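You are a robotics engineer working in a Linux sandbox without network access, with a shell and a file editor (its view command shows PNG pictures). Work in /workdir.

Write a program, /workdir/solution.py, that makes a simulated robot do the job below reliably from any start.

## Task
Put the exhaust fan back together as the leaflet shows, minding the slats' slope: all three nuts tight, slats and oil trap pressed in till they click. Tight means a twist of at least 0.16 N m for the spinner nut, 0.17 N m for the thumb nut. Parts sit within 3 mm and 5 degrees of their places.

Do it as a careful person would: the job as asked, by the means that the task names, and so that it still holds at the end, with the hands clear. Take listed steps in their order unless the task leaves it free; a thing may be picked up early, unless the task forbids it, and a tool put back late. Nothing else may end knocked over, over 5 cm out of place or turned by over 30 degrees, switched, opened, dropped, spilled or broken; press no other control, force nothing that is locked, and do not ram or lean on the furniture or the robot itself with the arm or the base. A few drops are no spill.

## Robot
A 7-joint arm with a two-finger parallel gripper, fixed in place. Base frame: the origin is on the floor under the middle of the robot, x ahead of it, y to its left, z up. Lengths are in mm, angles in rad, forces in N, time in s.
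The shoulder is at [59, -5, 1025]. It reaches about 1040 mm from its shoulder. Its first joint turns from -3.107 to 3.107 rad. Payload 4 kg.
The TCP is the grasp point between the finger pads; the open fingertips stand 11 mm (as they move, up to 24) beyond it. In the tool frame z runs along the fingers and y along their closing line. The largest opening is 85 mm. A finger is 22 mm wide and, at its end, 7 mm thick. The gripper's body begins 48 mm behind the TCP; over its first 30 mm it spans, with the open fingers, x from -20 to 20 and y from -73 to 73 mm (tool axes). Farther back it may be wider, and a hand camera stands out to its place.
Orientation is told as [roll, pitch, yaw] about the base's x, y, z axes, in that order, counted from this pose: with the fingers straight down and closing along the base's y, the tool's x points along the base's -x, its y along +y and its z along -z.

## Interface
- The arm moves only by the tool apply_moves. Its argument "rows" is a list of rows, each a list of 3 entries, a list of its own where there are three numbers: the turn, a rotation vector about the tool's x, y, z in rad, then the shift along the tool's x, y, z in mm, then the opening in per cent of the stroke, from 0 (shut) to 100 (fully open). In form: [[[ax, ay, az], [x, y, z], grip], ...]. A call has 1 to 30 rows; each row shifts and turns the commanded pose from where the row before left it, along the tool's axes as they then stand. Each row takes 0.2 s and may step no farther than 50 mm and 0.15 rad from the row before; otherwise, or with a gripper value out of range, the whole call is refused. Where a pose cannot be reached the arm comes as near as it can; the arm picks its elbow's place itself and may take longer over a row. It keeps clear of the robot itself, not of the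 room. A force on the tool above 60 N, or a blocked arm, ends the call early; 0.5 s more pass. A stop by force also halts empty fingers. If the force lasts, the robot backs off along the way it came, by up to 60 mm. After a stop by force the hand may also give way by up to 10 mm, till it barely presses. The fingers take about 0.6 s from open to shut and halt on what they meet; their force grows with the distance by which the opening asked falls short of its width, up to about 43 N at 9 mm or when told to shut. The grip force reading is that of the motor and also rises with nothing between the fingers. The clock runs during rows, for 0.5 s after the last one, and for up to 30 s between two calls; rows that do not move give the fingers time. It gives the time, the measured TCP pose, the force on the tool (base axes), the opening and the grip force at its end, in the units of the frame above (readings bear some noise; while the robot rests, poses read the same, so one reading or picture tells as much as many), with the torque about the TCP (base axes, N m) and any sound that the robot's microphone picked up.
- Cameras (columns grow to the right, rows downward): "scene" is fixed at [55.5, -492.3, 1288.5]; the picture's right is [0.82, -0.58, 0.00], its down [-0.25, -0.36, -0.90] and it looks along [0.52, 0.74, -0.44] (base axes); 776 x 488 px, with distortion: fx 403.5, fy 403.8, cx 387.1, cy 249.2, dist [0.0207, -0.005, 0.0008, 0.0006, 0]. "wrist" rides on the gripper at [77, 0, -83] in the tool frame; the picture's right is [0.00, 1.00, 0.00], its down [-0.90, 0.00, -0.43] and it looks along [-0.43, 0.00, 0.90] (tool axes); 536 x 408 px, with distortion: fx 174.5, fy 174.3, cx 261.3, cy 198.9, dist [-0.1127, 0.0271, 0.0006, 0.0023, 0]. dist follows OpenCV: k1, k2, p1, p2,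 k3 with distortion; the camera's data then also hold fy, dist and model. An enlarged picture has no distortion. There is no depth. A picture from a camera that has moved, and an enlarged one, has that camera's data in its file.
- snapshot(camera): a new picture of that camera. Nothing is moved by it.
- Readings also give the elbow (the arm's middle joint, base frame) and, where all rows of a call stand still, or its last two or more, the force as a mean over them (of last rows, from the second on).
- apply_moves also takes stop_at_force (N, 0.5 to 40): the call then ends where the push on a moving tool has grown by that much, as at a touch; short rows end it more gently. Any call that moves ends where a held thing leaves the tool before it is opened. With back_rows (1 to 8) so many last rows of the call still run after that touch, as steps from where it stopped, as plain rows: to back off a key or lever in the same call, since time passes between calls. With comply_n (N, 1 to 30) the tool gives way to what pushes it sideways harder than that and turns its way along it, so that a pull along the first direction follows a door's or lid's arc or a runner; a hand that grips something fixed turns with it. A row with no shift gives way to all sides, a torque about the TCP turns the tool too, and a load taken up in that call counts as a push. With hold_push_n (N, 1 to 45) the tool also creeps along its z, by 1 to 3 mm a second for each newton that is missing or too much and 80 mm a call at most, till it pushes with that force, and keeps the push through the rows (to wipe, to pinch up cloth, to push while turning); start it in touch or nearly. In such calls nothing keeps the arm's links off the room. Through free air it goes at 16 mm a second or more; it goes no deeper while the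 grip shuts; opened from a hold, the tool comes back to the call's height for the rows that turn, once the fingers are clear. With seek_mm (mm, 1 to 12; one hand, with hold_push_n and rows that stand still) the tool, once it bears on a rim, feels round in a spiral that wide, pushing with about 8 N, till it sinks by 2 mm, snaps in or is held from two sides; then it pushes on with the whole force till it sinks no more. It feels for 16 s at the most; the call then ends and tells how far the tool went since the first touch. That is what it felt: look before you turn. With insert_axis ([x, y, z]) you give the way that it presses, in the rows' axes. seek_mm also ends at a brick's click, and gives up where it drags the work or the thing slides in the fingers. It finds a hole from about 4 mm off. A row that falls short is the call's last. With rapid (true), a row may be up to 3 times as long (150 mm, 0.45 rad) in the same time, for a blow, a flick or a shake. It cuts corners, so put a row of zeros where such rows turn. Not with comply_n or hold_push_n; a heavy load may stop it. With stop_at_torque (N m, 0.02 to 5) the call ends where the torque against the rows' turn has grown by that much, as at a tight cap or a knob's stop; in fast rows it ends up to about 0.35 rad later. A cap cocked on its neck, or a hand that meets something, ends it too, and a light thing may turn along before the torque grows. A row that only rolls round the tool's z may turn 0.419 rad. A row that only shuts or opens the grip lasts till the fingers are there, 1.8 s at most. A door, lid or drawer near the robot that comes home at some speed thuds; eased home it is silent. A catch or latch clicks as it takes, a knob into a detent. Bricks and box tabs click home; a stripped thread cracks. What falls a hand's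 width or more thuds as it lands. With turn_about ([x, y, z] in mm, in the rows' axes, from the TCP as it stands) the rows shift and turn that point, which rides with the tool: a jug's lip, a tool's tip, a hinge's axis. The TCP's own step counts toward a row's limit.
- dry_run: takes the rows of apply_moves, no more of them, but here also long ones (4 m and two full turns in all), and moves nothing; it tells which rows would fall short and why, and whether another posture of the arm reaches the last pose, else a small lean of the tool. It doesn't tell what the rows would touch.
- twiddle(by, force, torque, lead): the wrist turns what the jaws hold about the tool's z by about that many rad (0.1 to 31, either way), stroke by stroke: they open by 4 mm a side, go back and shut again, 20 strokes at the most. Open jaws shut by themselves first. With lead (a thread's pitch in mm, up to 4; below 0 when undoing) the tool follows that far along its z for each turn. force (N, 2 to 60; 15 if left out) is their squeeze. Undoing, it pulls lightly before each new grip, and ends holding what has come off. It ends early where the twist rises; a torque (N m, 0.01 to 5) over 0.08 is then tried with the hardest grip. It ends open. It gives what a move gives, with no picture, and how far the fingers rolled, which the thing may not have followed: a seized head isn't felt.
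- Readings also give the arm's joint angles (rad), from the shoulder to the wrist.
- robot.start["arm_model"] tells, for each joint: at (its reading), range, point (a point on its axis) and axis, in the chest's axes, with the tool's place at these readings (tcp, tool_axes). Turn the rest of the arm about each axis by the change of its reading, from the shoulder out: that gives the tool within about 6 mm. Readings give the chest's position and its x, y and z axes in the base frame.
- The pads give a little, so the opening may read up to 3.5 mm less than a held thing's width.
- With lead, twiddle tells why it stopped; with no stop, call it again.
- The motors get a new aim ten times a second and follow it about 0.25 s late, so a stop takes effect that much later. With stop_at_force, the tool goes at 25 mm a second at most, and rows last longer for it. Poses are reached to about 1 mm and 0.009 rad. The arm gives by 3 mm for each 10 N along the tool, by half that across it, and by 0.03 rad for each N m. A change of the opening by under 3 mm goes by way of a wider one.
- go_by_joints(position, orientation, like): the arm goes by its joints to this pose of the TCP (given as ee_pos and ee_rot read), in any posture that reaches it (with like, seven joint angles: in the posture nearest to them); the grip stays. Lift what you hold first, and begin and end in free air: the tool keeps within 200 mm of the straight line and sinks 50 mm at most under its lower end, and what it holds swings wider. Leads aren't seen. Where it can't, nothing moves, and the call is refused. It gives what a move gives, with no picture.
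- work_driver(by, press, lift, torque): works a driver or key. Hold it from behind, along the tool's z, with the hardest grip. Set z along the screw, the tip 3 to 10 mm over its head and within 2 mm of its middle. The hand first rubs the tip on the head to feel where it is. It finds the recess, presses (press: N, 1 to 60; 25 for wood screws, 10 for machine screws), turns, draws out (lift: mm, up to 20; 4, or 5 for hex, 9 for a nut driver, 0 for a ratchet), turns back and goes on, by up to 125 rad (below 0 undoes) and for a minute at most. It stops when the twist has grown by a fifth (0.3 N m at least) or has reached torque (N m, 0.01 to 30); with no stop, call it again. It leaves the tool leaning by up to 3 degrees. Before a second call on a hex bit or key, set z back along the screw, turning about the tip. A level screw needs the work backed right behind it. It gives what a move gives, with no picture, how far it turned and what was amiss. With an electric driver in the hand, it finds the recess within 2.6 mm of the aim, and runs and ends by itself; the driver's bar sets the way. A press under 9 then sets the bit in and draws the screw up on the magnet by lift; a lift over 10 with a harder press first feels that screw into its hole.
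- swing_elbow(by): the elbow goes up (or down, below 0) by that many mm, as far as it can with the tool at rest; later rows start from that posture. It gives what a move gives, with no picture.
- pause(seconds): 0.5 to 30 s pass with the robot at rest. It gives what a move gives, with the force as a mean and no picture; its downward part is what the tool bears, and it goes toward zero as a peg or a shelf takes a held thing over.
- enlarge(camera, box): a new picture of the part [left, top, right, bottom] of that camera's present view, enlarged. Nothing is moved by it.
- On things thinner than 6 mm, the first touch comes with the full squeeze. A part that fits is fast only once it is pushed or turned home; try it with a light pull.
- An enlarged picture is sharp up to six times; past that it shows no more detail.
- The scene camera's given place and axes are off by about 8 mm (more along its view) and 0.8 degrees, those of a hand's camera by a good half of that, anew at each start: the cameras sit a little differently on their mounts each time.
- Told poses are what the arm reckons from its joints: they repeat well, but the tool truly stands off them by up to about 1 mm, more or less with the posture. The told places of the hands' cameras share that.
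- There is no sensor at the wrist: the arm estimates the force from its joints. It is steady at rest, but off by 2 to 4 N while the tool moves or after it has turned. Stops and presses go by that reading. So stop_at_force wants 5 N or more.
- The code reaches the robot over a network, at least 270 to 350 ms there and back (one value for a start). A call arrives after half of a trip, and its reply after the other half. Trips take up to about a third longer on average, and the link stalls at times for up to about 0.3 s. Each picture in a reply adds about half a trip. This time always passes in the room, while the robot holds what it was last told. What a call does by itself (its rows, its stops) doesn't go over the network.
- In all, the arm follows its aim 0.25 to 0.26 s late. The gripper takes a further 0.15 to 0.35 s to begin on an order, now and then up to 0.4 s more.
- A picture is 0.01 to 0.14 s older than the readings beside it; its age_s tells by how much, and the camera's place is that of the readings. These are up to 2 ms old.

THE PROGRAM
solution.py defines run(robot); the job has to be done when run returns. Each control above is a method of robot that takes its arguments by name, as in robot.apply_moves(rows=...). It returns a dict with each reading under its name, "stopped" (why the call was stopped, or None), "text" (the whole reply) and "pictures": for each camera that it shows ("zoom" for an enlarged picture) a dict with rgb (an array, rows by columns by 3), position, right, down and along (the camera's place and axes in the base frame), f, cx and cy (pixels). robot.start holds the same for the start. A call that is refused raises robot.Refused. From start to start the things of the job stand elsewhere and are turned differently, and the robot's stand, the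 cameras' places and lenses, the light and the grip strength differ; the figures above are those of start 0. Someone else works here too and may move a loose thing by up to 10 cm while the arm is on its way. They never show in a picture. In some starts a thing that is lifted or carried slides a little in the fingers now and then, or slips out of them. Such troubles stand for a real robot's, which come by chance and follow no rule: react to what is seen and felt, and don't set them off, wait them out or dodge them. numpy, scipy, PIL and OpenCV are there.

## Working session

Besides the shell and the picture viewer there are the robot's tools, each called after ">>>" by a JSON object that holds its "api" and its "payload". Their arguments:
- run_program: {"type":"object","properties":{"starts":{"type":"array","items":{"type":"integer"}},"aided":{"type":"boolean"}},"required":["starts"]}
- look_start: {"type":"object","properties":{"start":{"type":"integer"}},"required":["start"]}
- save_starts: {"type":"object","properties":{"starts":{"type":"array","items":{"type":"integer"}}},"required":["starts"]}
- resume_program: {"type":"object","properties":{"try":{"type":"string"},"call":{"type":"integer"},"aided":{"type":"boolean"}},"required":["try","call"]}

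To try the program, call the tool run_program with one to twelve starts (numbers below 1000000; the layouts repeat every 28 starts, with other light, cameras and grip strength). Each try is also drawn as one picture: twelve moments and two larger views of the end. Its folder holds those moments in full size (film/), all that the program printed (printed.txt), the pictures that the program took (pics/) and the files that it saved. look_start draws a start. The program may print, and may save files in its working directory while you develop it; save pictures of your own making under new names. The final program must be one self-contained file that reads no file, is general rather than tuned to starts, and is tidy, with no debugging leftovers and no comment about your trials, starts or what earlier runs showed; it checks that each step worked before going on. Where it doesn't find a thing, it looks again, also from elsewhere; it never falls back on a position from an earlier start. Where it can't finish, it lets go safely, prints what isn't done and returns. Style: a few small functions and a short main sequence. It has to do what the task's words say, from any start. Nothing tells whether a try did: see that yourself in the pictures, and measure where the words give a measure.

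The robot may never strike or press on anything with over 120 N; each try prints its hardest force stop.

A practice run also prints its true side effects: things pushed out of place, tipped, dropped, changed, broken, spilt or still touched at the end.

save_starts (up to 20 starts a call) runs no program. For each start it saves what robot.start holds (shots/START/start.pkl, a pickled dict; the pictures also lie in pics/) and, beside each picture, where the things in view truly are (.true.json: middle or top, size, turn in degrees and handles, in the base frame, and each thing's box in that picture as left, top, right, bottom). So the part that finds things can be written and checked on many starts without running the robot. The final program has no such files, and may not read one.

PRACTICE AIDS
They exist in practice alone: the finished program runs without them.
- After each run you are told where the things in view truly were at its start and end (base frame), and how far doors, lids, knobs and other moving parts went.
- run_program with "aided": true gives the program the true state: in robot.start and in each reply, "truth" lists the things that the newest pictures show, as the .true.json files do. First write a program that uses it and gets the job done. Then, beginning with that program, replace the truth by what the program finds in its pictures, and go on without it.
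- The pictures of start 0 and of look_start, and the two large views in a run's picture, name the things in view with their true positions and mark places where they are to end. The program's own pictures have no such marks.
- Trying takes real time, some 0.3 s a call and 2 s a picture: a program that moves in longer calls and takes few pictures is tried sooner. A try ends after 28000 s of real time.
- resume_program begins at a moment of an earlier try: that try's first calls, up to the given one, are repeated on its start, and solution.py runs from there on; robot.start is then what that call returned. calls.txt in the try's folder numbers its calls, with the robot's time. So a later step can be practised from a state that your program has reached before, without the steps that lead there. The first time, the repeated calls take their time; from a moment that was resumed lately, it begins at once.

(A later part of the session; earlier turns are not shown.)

>>> {"api": "run_program", "payload": {"starts": [212,213,214,215,216,217,218,219,220,221,222,223]}}

```text
start 212: the program ran to its end; ended at 1907 s after 753 calls; force stops 0; side effects: none; picture: runs/030_start212/film.png
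truly, at the start (base frame, mm): fan housing middle [660.0, 161.0, 795.0], turned -89.0 degrees; shaft spacer middle [450.0, 584.0, 745.0], turned -21.0 degrees; fan rotor middle [752.0, -70.0, 757.0], turned -90.0 degrees; fibre washer middle [462.0, 465.0, 742.0], turned -24.0 degrees; louvre frame middle [690.0, 440.0, 752.0], turned -90.0 degrees; spinner nut middle [795.0, -197.0, 754.0], turned 90.0 degrees; thumb nut middle [487.0, 213.0, 747.0], turned 5.0 degrees; thumb nut middle [554.0, 630.0, 747.0], turned 118.0 degrees; louvre slat middle [503.0, -110.0, 762.0], turned -90.0 degrees; louvre slat middle [682.0, -283.0, 758.0], turned -22.0 degrees; louvre slat middle [841.0, -275.0, 758.0], turned 87.0 degrees; louvre slat middle [634.0, -88.0, 762.0], turned 97.0 degrees; louvre slat middle [450.0, -112.0, 758.0], turned 93.0 degrees; oil trap middle [723.0, -197.0, 766.0], turned 0.0 degrees; rotor tray middle [655.0, -110.0, 745.0], turned -90.0 degrees
truly, at the end (base frame, mm): fan housing middle [655.0, 193.0, 795.0], turned -87.0 degrees; fan rotor middle [671.0, 194.0, 797.0], turned -60.0 degrees; louvre frame middle [670.0, 194.0, 833.0], turned -86.0 degrees; spinner nut middle [670.0, 194.0, 825.0], turned -119.0 degrees; thumb nut middle [769.0, 109.0, 848.0], turned -37.0 degrees; thumb nut middle [758.0, 291.0, 848.0], turned 51.0 degrees; louvre slat middle [670.0, 194.0, 851.0], turned -87.0 degrees; louvre slat middle [606.0, 190.0, 851.0], turned -87.0 degrees; louvre slat middle [734.0, 198.0, 851.0], turned -86.0 degrees; louvre slat middle [638.0, 192.0, 851.0], turned -87.0 degrees; louvre slat middle [702.0, 196.0, 851.0], turned -87.0 degrees; oil trap middle [550.0, 187.0, 813.0], turned -86.0 degrees; rotor tray middle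 [655.0, -110.0, 745.0], turned -90.0 degrees
Trouble: the fingers don't get down round the washer.
Trouble: the nut is not between the fingers.
Trouble: the thumb nut is no longer where it was.
The fan is together.

start 213: the program ran to its end; ended at 1411 s after 610 calls; force stops 0; side effects: none; picture: runs/030_start213/film.png
truly, at the start (base frame, mm): fan housing middle [517.0, 367.0, 795.0], turned -46.0 degrees; shaft spacer middle [207.0, 478.0, 749.0], turned 137.0 degrees; fan rotor middle [723.0, 269.0, 757.0], turned -45.0 degrees; fibre washer middle [95.0, 691.0, 742.0], turned 129.0 degrees; louvre frame middle [327.0, 580.0, 752.0], turned -46.0 degrees; spinner nut middle [633.0, -5.0, 754.0], turned 159.0 degrees; thumb nut middle [313.0, 318.0, 747.0], turned 90.0 degrees; thumb nut middle [188.0, 676.0, 747.0], turned -134.0 degrees; louvre slat middle [397.0, 191.0, 758.0], turned 124.0 degrees; louvre slat middle [601.0, 92.0, 762.0], turned -45.0 degrees; louvre slat middle [627.0, 118.0, 762.0], turned -45.0 degrees; louvre slat middle [653.0, 144.0, 762.0], turned -45.0 degrees; louvre slat middle [680.0, 170.0, 762.0], turned -45.0 degrees; oil trap middle [874.0, 147.0, 762.0], turned 67.0 degrees; rotor tray middle [682.0, 173.0, 745.0], turned -45.0 degrees
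truly, at the end (base frame, mm): fan housing middle [517.0, 367.0, 795.0], turned -47.0 degrees; fan rotor middle [529.0, 378.0, 797.0], turned -26.0 degrees; louvre frame middle [527.0, 376.0, 833.0], turned -47.0 degrees; spinner nut middle [527.0, 376.0, 825.0], turned 156.0 degrees; thumb nut middle [658.0, 374.0, 848.0], turned 21.0 degrees; thumb nut middle [534.0, 507.0, 848.0], turned 134.0 degrees; louvre slat middle [574.0, 420.0, 851.0], turned -47.0 degrees; louvre slat middle [527.0, 376.0, 851.0], turned -47.0 degrees; louvre slat middle [480.0, 333.0, 851.0], turned -47.0 degrees; louvre slat middle [504.0, 355.0, 851.0], turned -47.0 degrees; louvre slat middle [551.0, 398.0, 851.0], turned -47.0 degrees; oil trap middle [440.0, 295.0, 813.0], turned -47.0 degrees; rotor tray middle [682.0, 173.0, 745.0], turned -45.0 degrees
Trouble: the fingers don't get down round the spacer.
Trouble: the fingers don't get down round the spacer.
The fan is together.

start 214: the program ran to its end; ended at 1500 s after 608 calls; force stops 0; side effects: none; picture: runs/030_start214/film.png
truly, at the start (base frame, mm): fan housing middle [665.0, 128.0, 795.0], turned -94.0 degrees; shaft spacer middle [503.0, 562.0, 745.0], turned 90.0 degrees; fan rotor middle [758.0, -113.0, 757.0], turned 178.0 degrees; fibre washer middle [458.0, 572.0, 742.0], turned -57.0 degrees; louvre frame middle [690.0, 390.0, 752.0], turned -90.0 degrees; spinner nut middle [792.0, -224.0, 754.0], turned -69.0 degrees; thumb nut middle [543.0, 488.0, 751.0], turned -134.0 degrees; thumb nut middle [493.0, 159.0, 747.0], turned 118.0 degrees; louvre slat middle [503.0, -160.0, 762.0], turned -90.0 degrees; louvre slat middle [540.0, -160.0, 762.0], turned -90.0 degrees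; louvre slat middle [750.0, -313.0, 758.0], turned 0.0 degrees; louvre slat middle [614.0, -160.0, 762.0], turned -90.0 degrees; louvre slat middle [651.0, -160.0, 762.0], turned -90.0 degrees; oil trap middle [723.0, -247.0, 766.0], turned 0.0 degrees
truly, at the end (base frame, mm): fan housing middle [665.0, 127.0, 795.0], turned -95.0 degrees; fan rotor middle [680.0, 124.0, 797.0], turned -165.0 degrees; louvre frame middle [680.0, 126.0, 833.0], turned -95.0 degrees; spinner nut middle [680.0, 126.0, 825.0], turned -45.0 degrees; thumb nut middle [781.0, 209.0, 848.0], turned 131.0 degrees; thumb nut middle [766.0, 28.0, 848.0], turned -56.0 degrees; louvre slat middle [648.0, 128.0, 851.0], turned -95.0 degrees; louvre slat middle [744.0, 120.0, 851.0], turned -95.0 degrees; louvre slat middle [616.0, 131.0, 851.0], turned -95.0 degrees; louvre slat middle [712.0, 123.0, 851.0], turned -95.0 degrees; louvre slat middle [680.0, 126.0, 851.0], turned -95.0 degrees; oil trap middle [561.0, 136.0, 813.0], turned -94.0 degrees; rotor tray middle [655.0, -160.0, 745.0], turned -90.0 degrees
The fan is together.

start 215: the program ran to its end; ended at 1869 s after 758 calls; force stops 0; side effects: none; picture: runs/030_start215/film.png
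truly, at the start (base frame, mm): fan housing middle [710.0, 183.0, 795.0], turned -91.0 degrees; shaft spacer middle [513.0, 414.0, 745.0], turned -77.0 degrees; fan rotor middle [811.0, -82.0, 757.0], turned -92.0 degrees; fibre washer middle [496.0, 567.0, 742.0], turned 84.0 degrees; louvre frame middle [744.0, 442.0, 752.0], turned -92.0 degrees; spinner nut middle [889.0, -304.0, 750.0], turned 106.0 degrees; thumb nut middle [526.0, 162.0, 747.0], turned -116.0 degrees; thumb nut middle [761.0, 675.0, 747.0], turned 53.0 degrees; louvre slat middle [561.0, -111.0, 762.0], turned -92.0 degrees; louvre slat middle [598.0, -113.0, 762.0], turned -92.0 degrees; louvre slat middle [635.0, -114.0, 762.0], turned -92.0 degrees; louvre slat middle [672.0, -116.0, 762.0], turned -92.0 degrees; louvre slat middle [709.0, -117.0, 762.0], turned -92.0 degrees; oil trap middle [748.0, -219.0, 766.0], turned 104.0 degrees
truly, at the end (base frame, mm): fan housing middle [708.0, 183.0, 795.0], turned -90.0 degrees; fan rotor middle [724.0, 183.0, 797.0], turned -74.0 degrees; louvre frame middle [723.0, 183.0, 833.0], turned -90.0 degrees; spinner nut middle [722.0, 183.0, 825.0], turned 137.0 degrees; thumb nut middle [817.0, 92.0, 848.0], turned -47.0 degrees; louvre slat middle [659.0, 183.0, 851.0], turned -89.0 degrees; louvre slat middle [691.0, 183.0, 851.0], turned -89.0 degrees; louvre slat middle [723.0, 183.0, 851.0], turned -90.0 degrees; louvre slat middle [787.0, 184.0, 851.0], turned -90.0 degrees; louvre slat middle [755.0, 184.0, 851.0], turned -90.0 degrees; oil trap middle [603.0, 183.0, 813.0], turned -90.0 degrees; rotor tray middle [713.0, -117.0, 745.0], turned -92.0 degrees
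Trouble: the washer is no longer where it was.
The fan is together.

start 216: the program ran to its end; ended at 1814 s after 743 calls; force stops 0; side effects: none; picture: runs/030_start216/film.png
truly, at the start (base frame, mm): fan housing middle [729.0, 106.0, 795.0], turned -97.0 degrees; shaft spacer middle [506.0, 384.0, 745.0], turned -28.0 degrees; fan rotor middle [802.0, -120.0, 757.0], turned -90.0 degrees; fibre washer middle [496.0, 207.0, 742.0], turned -15.0 degrees; louvre frame middle [748.0, 389.0, 752.0], turned -90.0 degrees; spinner nut middle [843.0, -260.0, 754.0], turned 93.0 degrees; thumb nut middle [550.0, 191.0, 747.0], turned 142.0 degrees; thumb nut middle [527.0, 80.0, 747.0], turned 28.0 degrees; louvre slat middle [553.0, -160.0, 762.0], turned -90.0 degrees; louvre slat middle [590.0, -160.0, 762.0], turned -90.0 degrees; louvre slat middle [627.0, -160.0, 762.0], turned -90.0 degrees; louvre slat middle [664.0, -160.0, 762.0], turned -90.0 degrees; louvre slat middle [701.0, -160.0, 762.0], turned -90.0 degrees; oil trap middle [826.0, -378.0, 762.0], turned -141.0 degrees
truly, at the end (base frame, mm): fan housing middle [730.0, 102.0, 795.0], turned -96.0 degrees; fan rotor middle [746.0, 101.0, 797.0], turned -65.0 degrees; louvre frame middle [745.0, 100.0, 833.0], turned -96.0 degrees; spinner nut middle [744.0, 101.0, 825.0], turned 155.0 degrees; thumb nut middle [847.0, 182.0, 848.0], turned 86.0 degrees; thumb nut middle [829.0, 1.0, 848.0], turned -27.0 degrees; louvre slat middle [681.0, 107.0, 851.0], turned -96.0 degrees; louvre slat middle [808.0, 94.0, 851.0], turned -96.0 degrees; louvre slat middle [713.0, 103.0, 851.0], turned -96.0 degrees; louvre slat middle [777.0, 97.0, 851.0], turned -96.0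 degrees; louvre slat middle [745.0, 100.0, 851.0], turned -96.0 degrees; oil trap middle [625.0, 112.0, 813.0], turned -96.0 degrees; rotor tray middle [705.0, -160.0, 745.0], turned -90.0 degrees
Trouble: the frame is no longer where it was.
Trouble: the oil trap can't be fitted as it is held.
The fan is together.

start 217: the program ran to its end; ended at 1399 s after 592 calls; force stops 0; side effects: none; picture: runs/030_start217/film.png
truly, at the start (base frame, mm): fan housing middle [628.0, 162.0, 795.0], turned 98.0 degrees; shaft spacer middle [477.0, 657.0, 745.0], turned 72.0 degrees; fan rotor middle [752.0, -71.0, 757.0], turned -90.0 degrees; fibre washer middle [491.0, 492.0, 751.0], turned 137.0 degrees; louvre frame middle [697.0, 483.0, 752.0], turned -88.0 degrees; spinner nut middle [817.0, 58.0, 750.0], turned 61.0 degrees; thumb nut middle [453.0, 173.0, 747.0], turned 57.0 degrees; thumb nut middle [454.0, 265.0, 747.0], turned 23.0 degrees; louvre slat middle [503.0, -110.0, 762.0], turned -90.0 degrees; louvre slat middle [540.0, -110.0, 762.0], turned -90.0 degrees; louvre slat middle [577.0, -110.0, 762.0], turned -90.0 degrees; louvre slat middle [714.0, -279.0, 758.0], turned 4.0 degrees; louvre slat middle [651.0, -110.0, 762.0], turned -90.0 degrees; oil trap middle [771.0, -198.0, 766.0], turned -111.0 degrees; rotor tray middle [655.0, -110.0, 745.0], turned -90.0 degrees
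truly, at the end (base frame, mm): fan housing middle [625.0, 162.0, 795.0], turned 98.0 degrees; fan rotor middle [613.0, 160.0, 797.0], turned -66.0 degrees; louvre frame middle [611.0, 159.0, 833.0], turned 98.0 degrees; spinner nut middle [611.0, 160.0, 825.0], turned 44.0 degrees; thumb nut middle [505.0, 237.0, 848.0], turned 30.0 degrees; thumb nut middle [530.0, 56.0, 848.0], turned -17.0 degrees; louvre slat middle [674.0, 168.0, 851.0], turned 98.0 degrees; louvre slat middle [579.0, 154.0, 851.0], turned 98.0 degrees; louvre slat middle [643.0, 163.0, 851.0], turned 98.0 degrees; louvre slat middle [548.0, 150.0, 851.0], turned 98.0 degrees; louvre slat middle [611.0, 159.0, 851.0], turned 98.0 degrees; oil trap middle [729.0, 176.0, 813.0], turned 98.0 degrees; rotor tray middle [655.0, -110.0, 745.0], turned -90.0 degrees; fan leaflet middle [1023.0, -82.0, 873.0], turned -98.0 degrees
The fan is together.

start 218: the program ran to its end; ended at 1424 s after 609 calls; force stops 0; side effects: none; picture: runs/030_start218/film.png
truly, at the start (base frame, mm): fan housing middle [594.0, 118.0, 795.0], turned -87.0 degrees; shaft spacer middle [495.0, 350.0, 749.0], turned 162.0 degrees; fan rotor middle [702.0, -121.0, 757.0], turned -90.0 degrees; fibre washer middle [400.0, 325.0, 742.0], turned 177.0 degrees; louvre frame middle [640.0, 390.0, 752.0], turned -90.0 degrees; spinner nut middle [775.0, 72.0, 750.0], turned -28.0 degrees; thumb nut middle [554.0, 560.0, 747.0], turned 40.0 degrees; thumb nut middle [402.0, 378.0, 747.0], turned 161.0 degrees; louvre slat middle [411.0, -54.0, 758.0], turned 89.0 degrees; louvre slat middle [541.0, -307.0, 755.0], turned 164.0 degrees; louvre slat middle [527.0, -160.0, 762.0], turned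 -90.0 degrees; louvre slat middle [564.0, -160.0, 762.0], turned -90.0 degrees; louvre slat middle [601.0, -160.0, 762.0], turned -90.0 degrees; oil trap middle [713.0, -352.0, 762.0], turned -178.0 degrees
truly, at the end (base frame, mm): fan housing middle [593.0, 118.0, 795.0], turned -88.0 degrees; fan rotor middle [610.0, 119.0, 797.0], turned -69.0 degrees; louvre frame middle [607.0, 119.0, 833.0], turned -89.0 degrees; spinner nut middle [608.0, 119.0, 825.0], turned -11.0 degrees; thumb nut middle [704.0, 30.0, 848.0], turned -39.0 degrees; thumb nut middle [699.0, 212.0, 848.0], turned 145.0 degrees; louvre slat middle [671.0, 121.0, 851.0], turned -89.0 degrees; louvre slat middle [543.0, 118.0, 851.0], turned -89.0 degrees; louvre slat middle [639.0, 120.0, 851.0], turned -88.0 degrees; louvre slat middle [575.0, 118.0, 851.0], turned -89.0 degrees; louvre slat middle [607.0, 119.0, 851.0], turned -89.0 degrees; oil trap middle [488.0, 115.0, 813.0], turned -88.0 degrees; rotor tray middle [605.0, -160.0, 745.0], turned -90.0 degrees
Trouble: the fingers don't get down round the washer.
The fan is together.

start 219: the program ran to its end; ended at 1420 s after 615 calls; force stops 0; side effects: none; picture: runs/030_start219/film.png
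truly, at the start (base frame, mm): fan housing middle [558.0, 151.0, 795.0], turned -94.0 degrees; shaft spacer middle [451.0, 665.0, 745.0], turned 90.0 degrees; fan rotor middle [652.0, -71.0, 757.0], turned -90.0 degrees; fibre washer middle [448.0, 301.0, 748.0], turned -137.0 degrees; louvre frame middle [590.0, 440.0, 752.0], turned -90.0 degrees; spinner nut middle [558.0, -261.0, 750.0], turned -80.0 degrees; thumb nut middle [415.0, 620.0, 747.0], turned 8.0 degrees; thumb nut middle [391.0, 268.0, 747.0], turned -120.0 degrees; louvre slat middle [374.0, 46.0, 758.0], turned -101.0 degrees; louvre slat middle [440.0, -110.0, 762.0], turned -90.0 degrees; louvre slat middle [477.0, -110.0, 762.0], turned -90.0 degrees; louvre slat middle [514.0, -110.0, 762.0], turned -90.0 degrees; louvre slat middle [379.0, -182.0, 760.0], turned -98.0 degrees; oil trap middle [695.0, -281.0, 762.0], turned -1.0 degrees; rotor tray middle [555.0, -110.0, 745.0], turned -90.0 degrees
truly, at the end (base frame, mm): fan housing middle [557.0, 151.0, 795.0], turned -95.0 degrees; fan rotor middle [573.0, 151.0, 797.0], turned -65.0 degrees; louvre frame middle [571.0, 150.0, 833.0], turned -95.0 degrees; spinner nut middle [571.0, 150.0, 825.0], turned 34.0 degrees; thumb nut middle [673.0, 233.0, 848.0], turned -50.0 degrees; thumb nut middle [658.0, 52.0, 848.0], turned -168.0 degrees; louvre slat middle [635.0, 145.0, 851.0], turned -95.0 degrees; louvre slat middle [540.0, 153.0, 851.0], turned -95.0 degrees; louvre slat middle [571.0, 150.0, 851.0], turned -95.0 degrees; louvre slat middle [603.0, 147.0, 851.0], turned -95.0 degrees; louvre slat middle [508.0, 155.0, 851.0], turned -95.0 degrees; oil trap middle [452.0, 160.0, 813.0], turned -95.0 degrees; rotor tray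 middle [555.0, -110.0, 745.0], turned -90.0 degrees
Trouble: the washer can't be fitted as it is held.
Trouble: the fingers missed the thumb nut.
The fan is together.

start 220: the program ran to its end; ended at 1340 s after 584 calls; force stops 0; side effects: none; picture: runs/030_start220/film.png
truly, at the start (base frame, mm): fan housing middle [570.0, 132.0, 795.0], turned -90.0 degrees; shaft spacer middle [423.0, 584.0, 745.0], turned 167.0 degrees; fan rotor middle [652.0, -118.0, 757.0], turned -91.0 degrees; fibre washer middle [504.0, 555.0, 742.0], turned -79.0 degrees; louvre frame middle [590.0, 390.0, 752.0], turned -90.0 degrees; spinner nut middle [695.0, -245.0, 754.0], turned 89.0 degrees; thumb nut middle [373.0, 220.0, 747.0], turned 148.0 degrees; thumb nut middle [363.0, 544.0, 747.0], turned 68.0 degrees; louvre slat middle [383.0, -100.0, 759.0], turned -105.0 degrees; louvre slat middle [440.0, -156.0, 762.0], turned -91.0 degrees; louvre slat middle [482.0, -213.0, 757.0], turned 91.0 degrees; louvre slat middle [635.0, -352.0, 758.0], turned -18.0 degrees; louvre slat middle [551.0, -157.0, 762.0], turned -91.0 degrees; oil trap middle [623.0, -244.0, 766.0], turned -1.0 degrees; rotor tray middle [555.0, -157.0, 745.0], turned -91.0 degrees
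truly, at the end (base frame, mm): fan housing middle [571.0, 131.0, 795.0], turned -91.0 degrees; fan rotor middle [587.0, 131.0, 797.0], turned -51.0 degrees; louvre frame middle [586.0, 130.0, 833.0], turned -91.0 degrees; spinner nut middle [585.0, 131.0, 825.0], turned 115.0 degrees; thumb nut middle [681.0, 220.0, 848.0], turned 97.0 degrees; thumb nut middle [678.0, 38.0, 848.0], turned -53.0 degrees; louvre slat middle [554.0, 131.0, 851.0], turned -91.0 degrees; louvre slat middle [586.0, 130.0, 851.0], turned -91.0 degrees; louvre slat middle [522.0, 131.0, 851.0], turned -91.0 degrees; louvre slat middle [650.0, 129.0, 851.0], turned -91.0 degrees; louvre slat middle [618.0, 130.0, 851.0], turned -91.0 degrees; oil trap middle [466.0, 132.0, 813.0], turned -91.0 degrees; rotor tray middle [555.0, -157.0, 745.0], turned -91.0 degrees
The fan is together.

start 221: the program ran to its end; ended at 1688 s after 671 calls; force stops 0; side effects: none; picture: runs/030_start221/film.png
truly, at the start (base frame, mm): fan housing middle [697.0, 96.0, 795.0], turned -90.0 degrees; shaft spacer middle [496.0, 94.0, 745.0], turned 162.0 degrees; fan rotor middle [764.0, -127.0, 757.0], turned -90.0 degrees; fibre washer middle [522.0, 532.0, 751.0], turned 48.0 degrees; louvre frame middle [696.0, 419.0, 752.0], turned -83.0 degrees; spinner nut middle [624.0, -341.0, 750.0], turned -93.0 degrees; thumb nut middle [658.0, 246.0, 747.0], turned -13.0 degrees; thumb nut middle [544.0, 146.0, 747.0], turned 151.0 degrees; louvre slat middle [515.0, -167.0, 762.0], turned -90.0 degrees; louvre slat middle [460.0, -139.0, 758.0], turned -85.0 degrees; louvre slat middle [589.0, -167.0, 762.0], turned -90.0 degrees; louvre slat middle [626.0, -167.0, 762.0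], turned -90.0 degrees; louvre slat middle [663.0, -167.0, 762.0], turned -90.0 degrees; oil trap middle [771.0, -358.0, 762.0], turned 123.0 degrees; rotor tray middle [667.0, -167.0, 745.0], turned -90.0 degrees
truly, at the end (base frame, mm): fan housing middle [697.0, 97.0, 795.0], turned -92.0 degrees; fan rotor middle [713.0, 96.0, 797.0], turned -64.0 degrees; louvre frame middle [711.0, 95.0, 833.0], turned -92.0 degrees; spinner nut middle [711.0, 96.0, 825.0], turned -49.0 degrees; thumb nut middle [808.0, 184.0, 848.0], turned 38.0 degrees; thumb nut middle [802.0, 2.0, 848.0], turned 98.0 degrees; louvre slat middle [679.0, 96.0, 851.0], turned -92.0 degrees; louvre slat middle [647.0, 97.0, 851.0], turned -92.0 degrees; louvre slat middle [711.0, 95.0, 851.0], turned -92.0 degrees; louvre slat middle [775.0, 93.0, 851.0], turned -92.0 degrees; louvre slat middle [743.0, 94.0, 851.0], turned -92.0 degrees; oil trap middle [592.0, 100.0, 813.0], turned -92.0 degrees; rotor tray middle [667.0, -167.0, 745.0], turned -90.0 degrees
The fan is together.

start 222: the program ran to its end; ended at 5571 s after 2149 calls; force stops 0; side effects: none; picture: runs/030_start222/film.png
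truly, at the start (base frame, mm): fan housing middle [633.0, 158.0, 795.0], turned -87.0 degrees; shaft spacer middle [413.0, 504.0, 745.0], turned 119.0 degrees; fan rotor middle [702.0, -71.0, 757.0], turned -90.0 degrees; fibre washer middle [533.0, 646.0, 742.0], turned -34.0 degrees; louvre frame middle [640.0, 440.0, 752.0], turned -90.0 degrees; spinner nut middle [754.0, -276.0, 750.0], turned -16.0 degrees; thumb nut middle [450.0, 270.0, 747.0], turned 149.0 degrees; thumb nut middle [470.0, 446.0, 751.0], turned -125.0 degrees; louvre slat middle [428.0, -118.0, 760.0], turned -80.0 degrees; louvre slat middle [490.0, -110.0, 762.0], turned -90.0 degrees; louvre slat middle [527.0, -110.0, 762.0], turned -90.0 degrees; louvre slat middle [564.0, -110.0, 762.0], turned -90.0 degrees; louvre slat middle [601.0, -110.0, 762.0], turned -90.0 degrees; oil trap middle [610.0, -273.0, 762.0], turned 73.0 degrees; rotor tray middle [605.0, -110.0, 745.0], turned -90.0 degrees
truly, at the end (base frame, mm): fan housing middle [634.0, 158.0, 795.0], turned -89.0 degrees; fan rotor middle [650.0, 159.0, 797.0], turned -61.0 degrees; louvre frame middle [649.0, 160.0, 833.0], turned -89.0 degrees; spinner nut middle [649.0, 159.0, 825.0], turned 63.0 degrees; thumb nut middle [449.0, 271.0, 747.0], turned 153.0 degrees; thumb nut middle [741.0, 252.0, 848.0], turned 138.0 degrees; louvre slat middle [428.0, -118.0, 760.0], turned -80.0 degrees; louvre slat middle [490.0, -110.0, 762.0], turned -90.0 degrees; louvre slat middle [527.0, -110.0, 762.0], turned -90.0 degrees; louvre slat middle [564.0, -110.0, 762.0], turned -90.0 degrees; louvre slat middle [601.0, -110.0, 762.0], turned -90.0 degrees; oil trap middle [610.0, -273.0, 762.0], turned 73.0 degrees; frame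 tray middle [591.0, 437.0, 746.0], turned -91.0 degrees
Trouble: the spacer has slipped out of the fingers.
Trouble: the thumb nut doesn't get tight.
Trouble: the thumb nut doesn't get tight.
Trouble: the thumb nut doesn't get tight.
Trouble: the thumb nut doesn't get tight.
Trouble: the thumb nut doesn't get tight.
Trouble: the thumb nut doesn't go in.
Trouble: the thumb nut doesn't get tight.
Stopped: the thumb nut could not be fitted. Not fitted: thumb nut, thumb nut, slat, slat, slat, slat, slat, oil trap.

start 223: the program ran to its end; ended at 1658 s after 681 calls; force stops 0; side effects: none; picture: runs/030_start223/film.png
truly, at the start (base frame, mm): fan housing middle [585.0, 369.0, 795.0], turned -44.0 degrees; shaft spacer middle [149.0, 506.0, 745.0], turned 112.0 degrees; fan rotor middle [793.0, 269.0, 757.0], turned -45.0 degrees; fibre washer middle [335.0, 280.0, 742.0], turned 168.0 degrees; louvre frame middle [385.0, 594.0, 752.0], turned -38.0 degrees; spinner nut middle [869.0, 70.0, 750.0], turned 160.0 degrees; thumb nut middle [242.0, 675.0, 747.0], turned 135.0 degrees; thumb nut middle [268.0, 362.0, 747.0], turned -69.0 degrees; louvre slat middle [646.0, 66.0, 762.0], turned -45.0 degrees; louvre slat middle [672.0, 92.0, 762.0], turned -45.0 degrees; louvre slat middle [636.0, -4.0, 758.0], turned -43.0 degrees; louvre slat middle [724.0, 144.0, 762.0], turned -45.0 degrees; louvre slat middle [750.0, 170.0, 762.0], turned -45.0 degrees; oil trap middle [944.0, 122.0, 762.0], turned -4.0 degrees; frame tray middle [363.0, 556.0, 746.0], turned -44.0 degrees
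truly, at the end (base frame, mm): fan housing middle [585.0, 369.0, 795.0], turned -45.0 degrees; fan rotor middle [596.0, 380.0, 797.0], turned -38.0 degrees; louvre frame middle [595.0, 379.0, 833.0], turned -45.0 degrees; spinner nut middle [595.0, 379.0, 825.0], turned -136.0 degrees; thumb nut middle [726.0, 382.0, 848.0], turned 56.0 degrees; thumb nut middle [596.0, 510.0, 848.0], turned -104.0 degrees; louvre slat middle [640.0, 425.0, 851.0], turned -45.0 degrees; louvre slat middle [550.0, 334.0, 851.0], turned -45.0 degrees; louvre slat middle [573.0, 356.0, 851.0], turned -45.0 degrees; louvre slat middle [618.0, 402.0, 851.0], turned -45.0 degrees; louvre slat middle [595.0, 379.0, 851.0], turned -44.0 degrees; oil trap middle [511.0, 294.0, 813.0], turned -45.0 degrees; rotor tray middle [753.0, 173.0, 745.0], turned -45.0 degrees
The fan is together.
```

```bash
cd /workdir; ls runs | tail -15; cat runs/030_start222/printed.txt; wc -l runs/030_start222/calls.txt; ls runs/030_start222 runs/030_start222/film; ls runs/030_start222/pics | wc -l
```

```text
029_start70
029_start71
029_start81
030_start212
030_start213
030_start214
030_start215
030_start216
030_start217
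030_start218
030_start219
030_start220
030_start221
030_start222
030_start223
Trouble: the spacer has slipped out of the fingers.
Trouble: the thumb nut doesn't get tight.
Trouble: the thumb nut doesn't get tight.
Trouble: the thumb nut doesn't get tight.
Trouble: the thumb nut doesn't get tight.
Trouble: the thumb nut doesn't get tight.
Trouble: the thumb nut doesn't go in.
Trouble: the thumb nut doesn't get tight.
Stopped: the thumb nut could not be fitted. Not fitted: thumb nut, thumb nut, slat, slat, slat, slat, slat, oil trap.
2149 runs/030_start222/calls.txt
runs/030_start222:
calls.txt
film
film.png
pics
printed.txt
solution.py

runs/030_start222/film:
00_0s.png
01_130s.png
02_273s.png
03_543s.png
04_1036s.png
05_1422s.png
06_1949s.png
07_2665s.png
08_3640s.png
09_4248s.png
10_4958s.png
11_5571s.png
298
```

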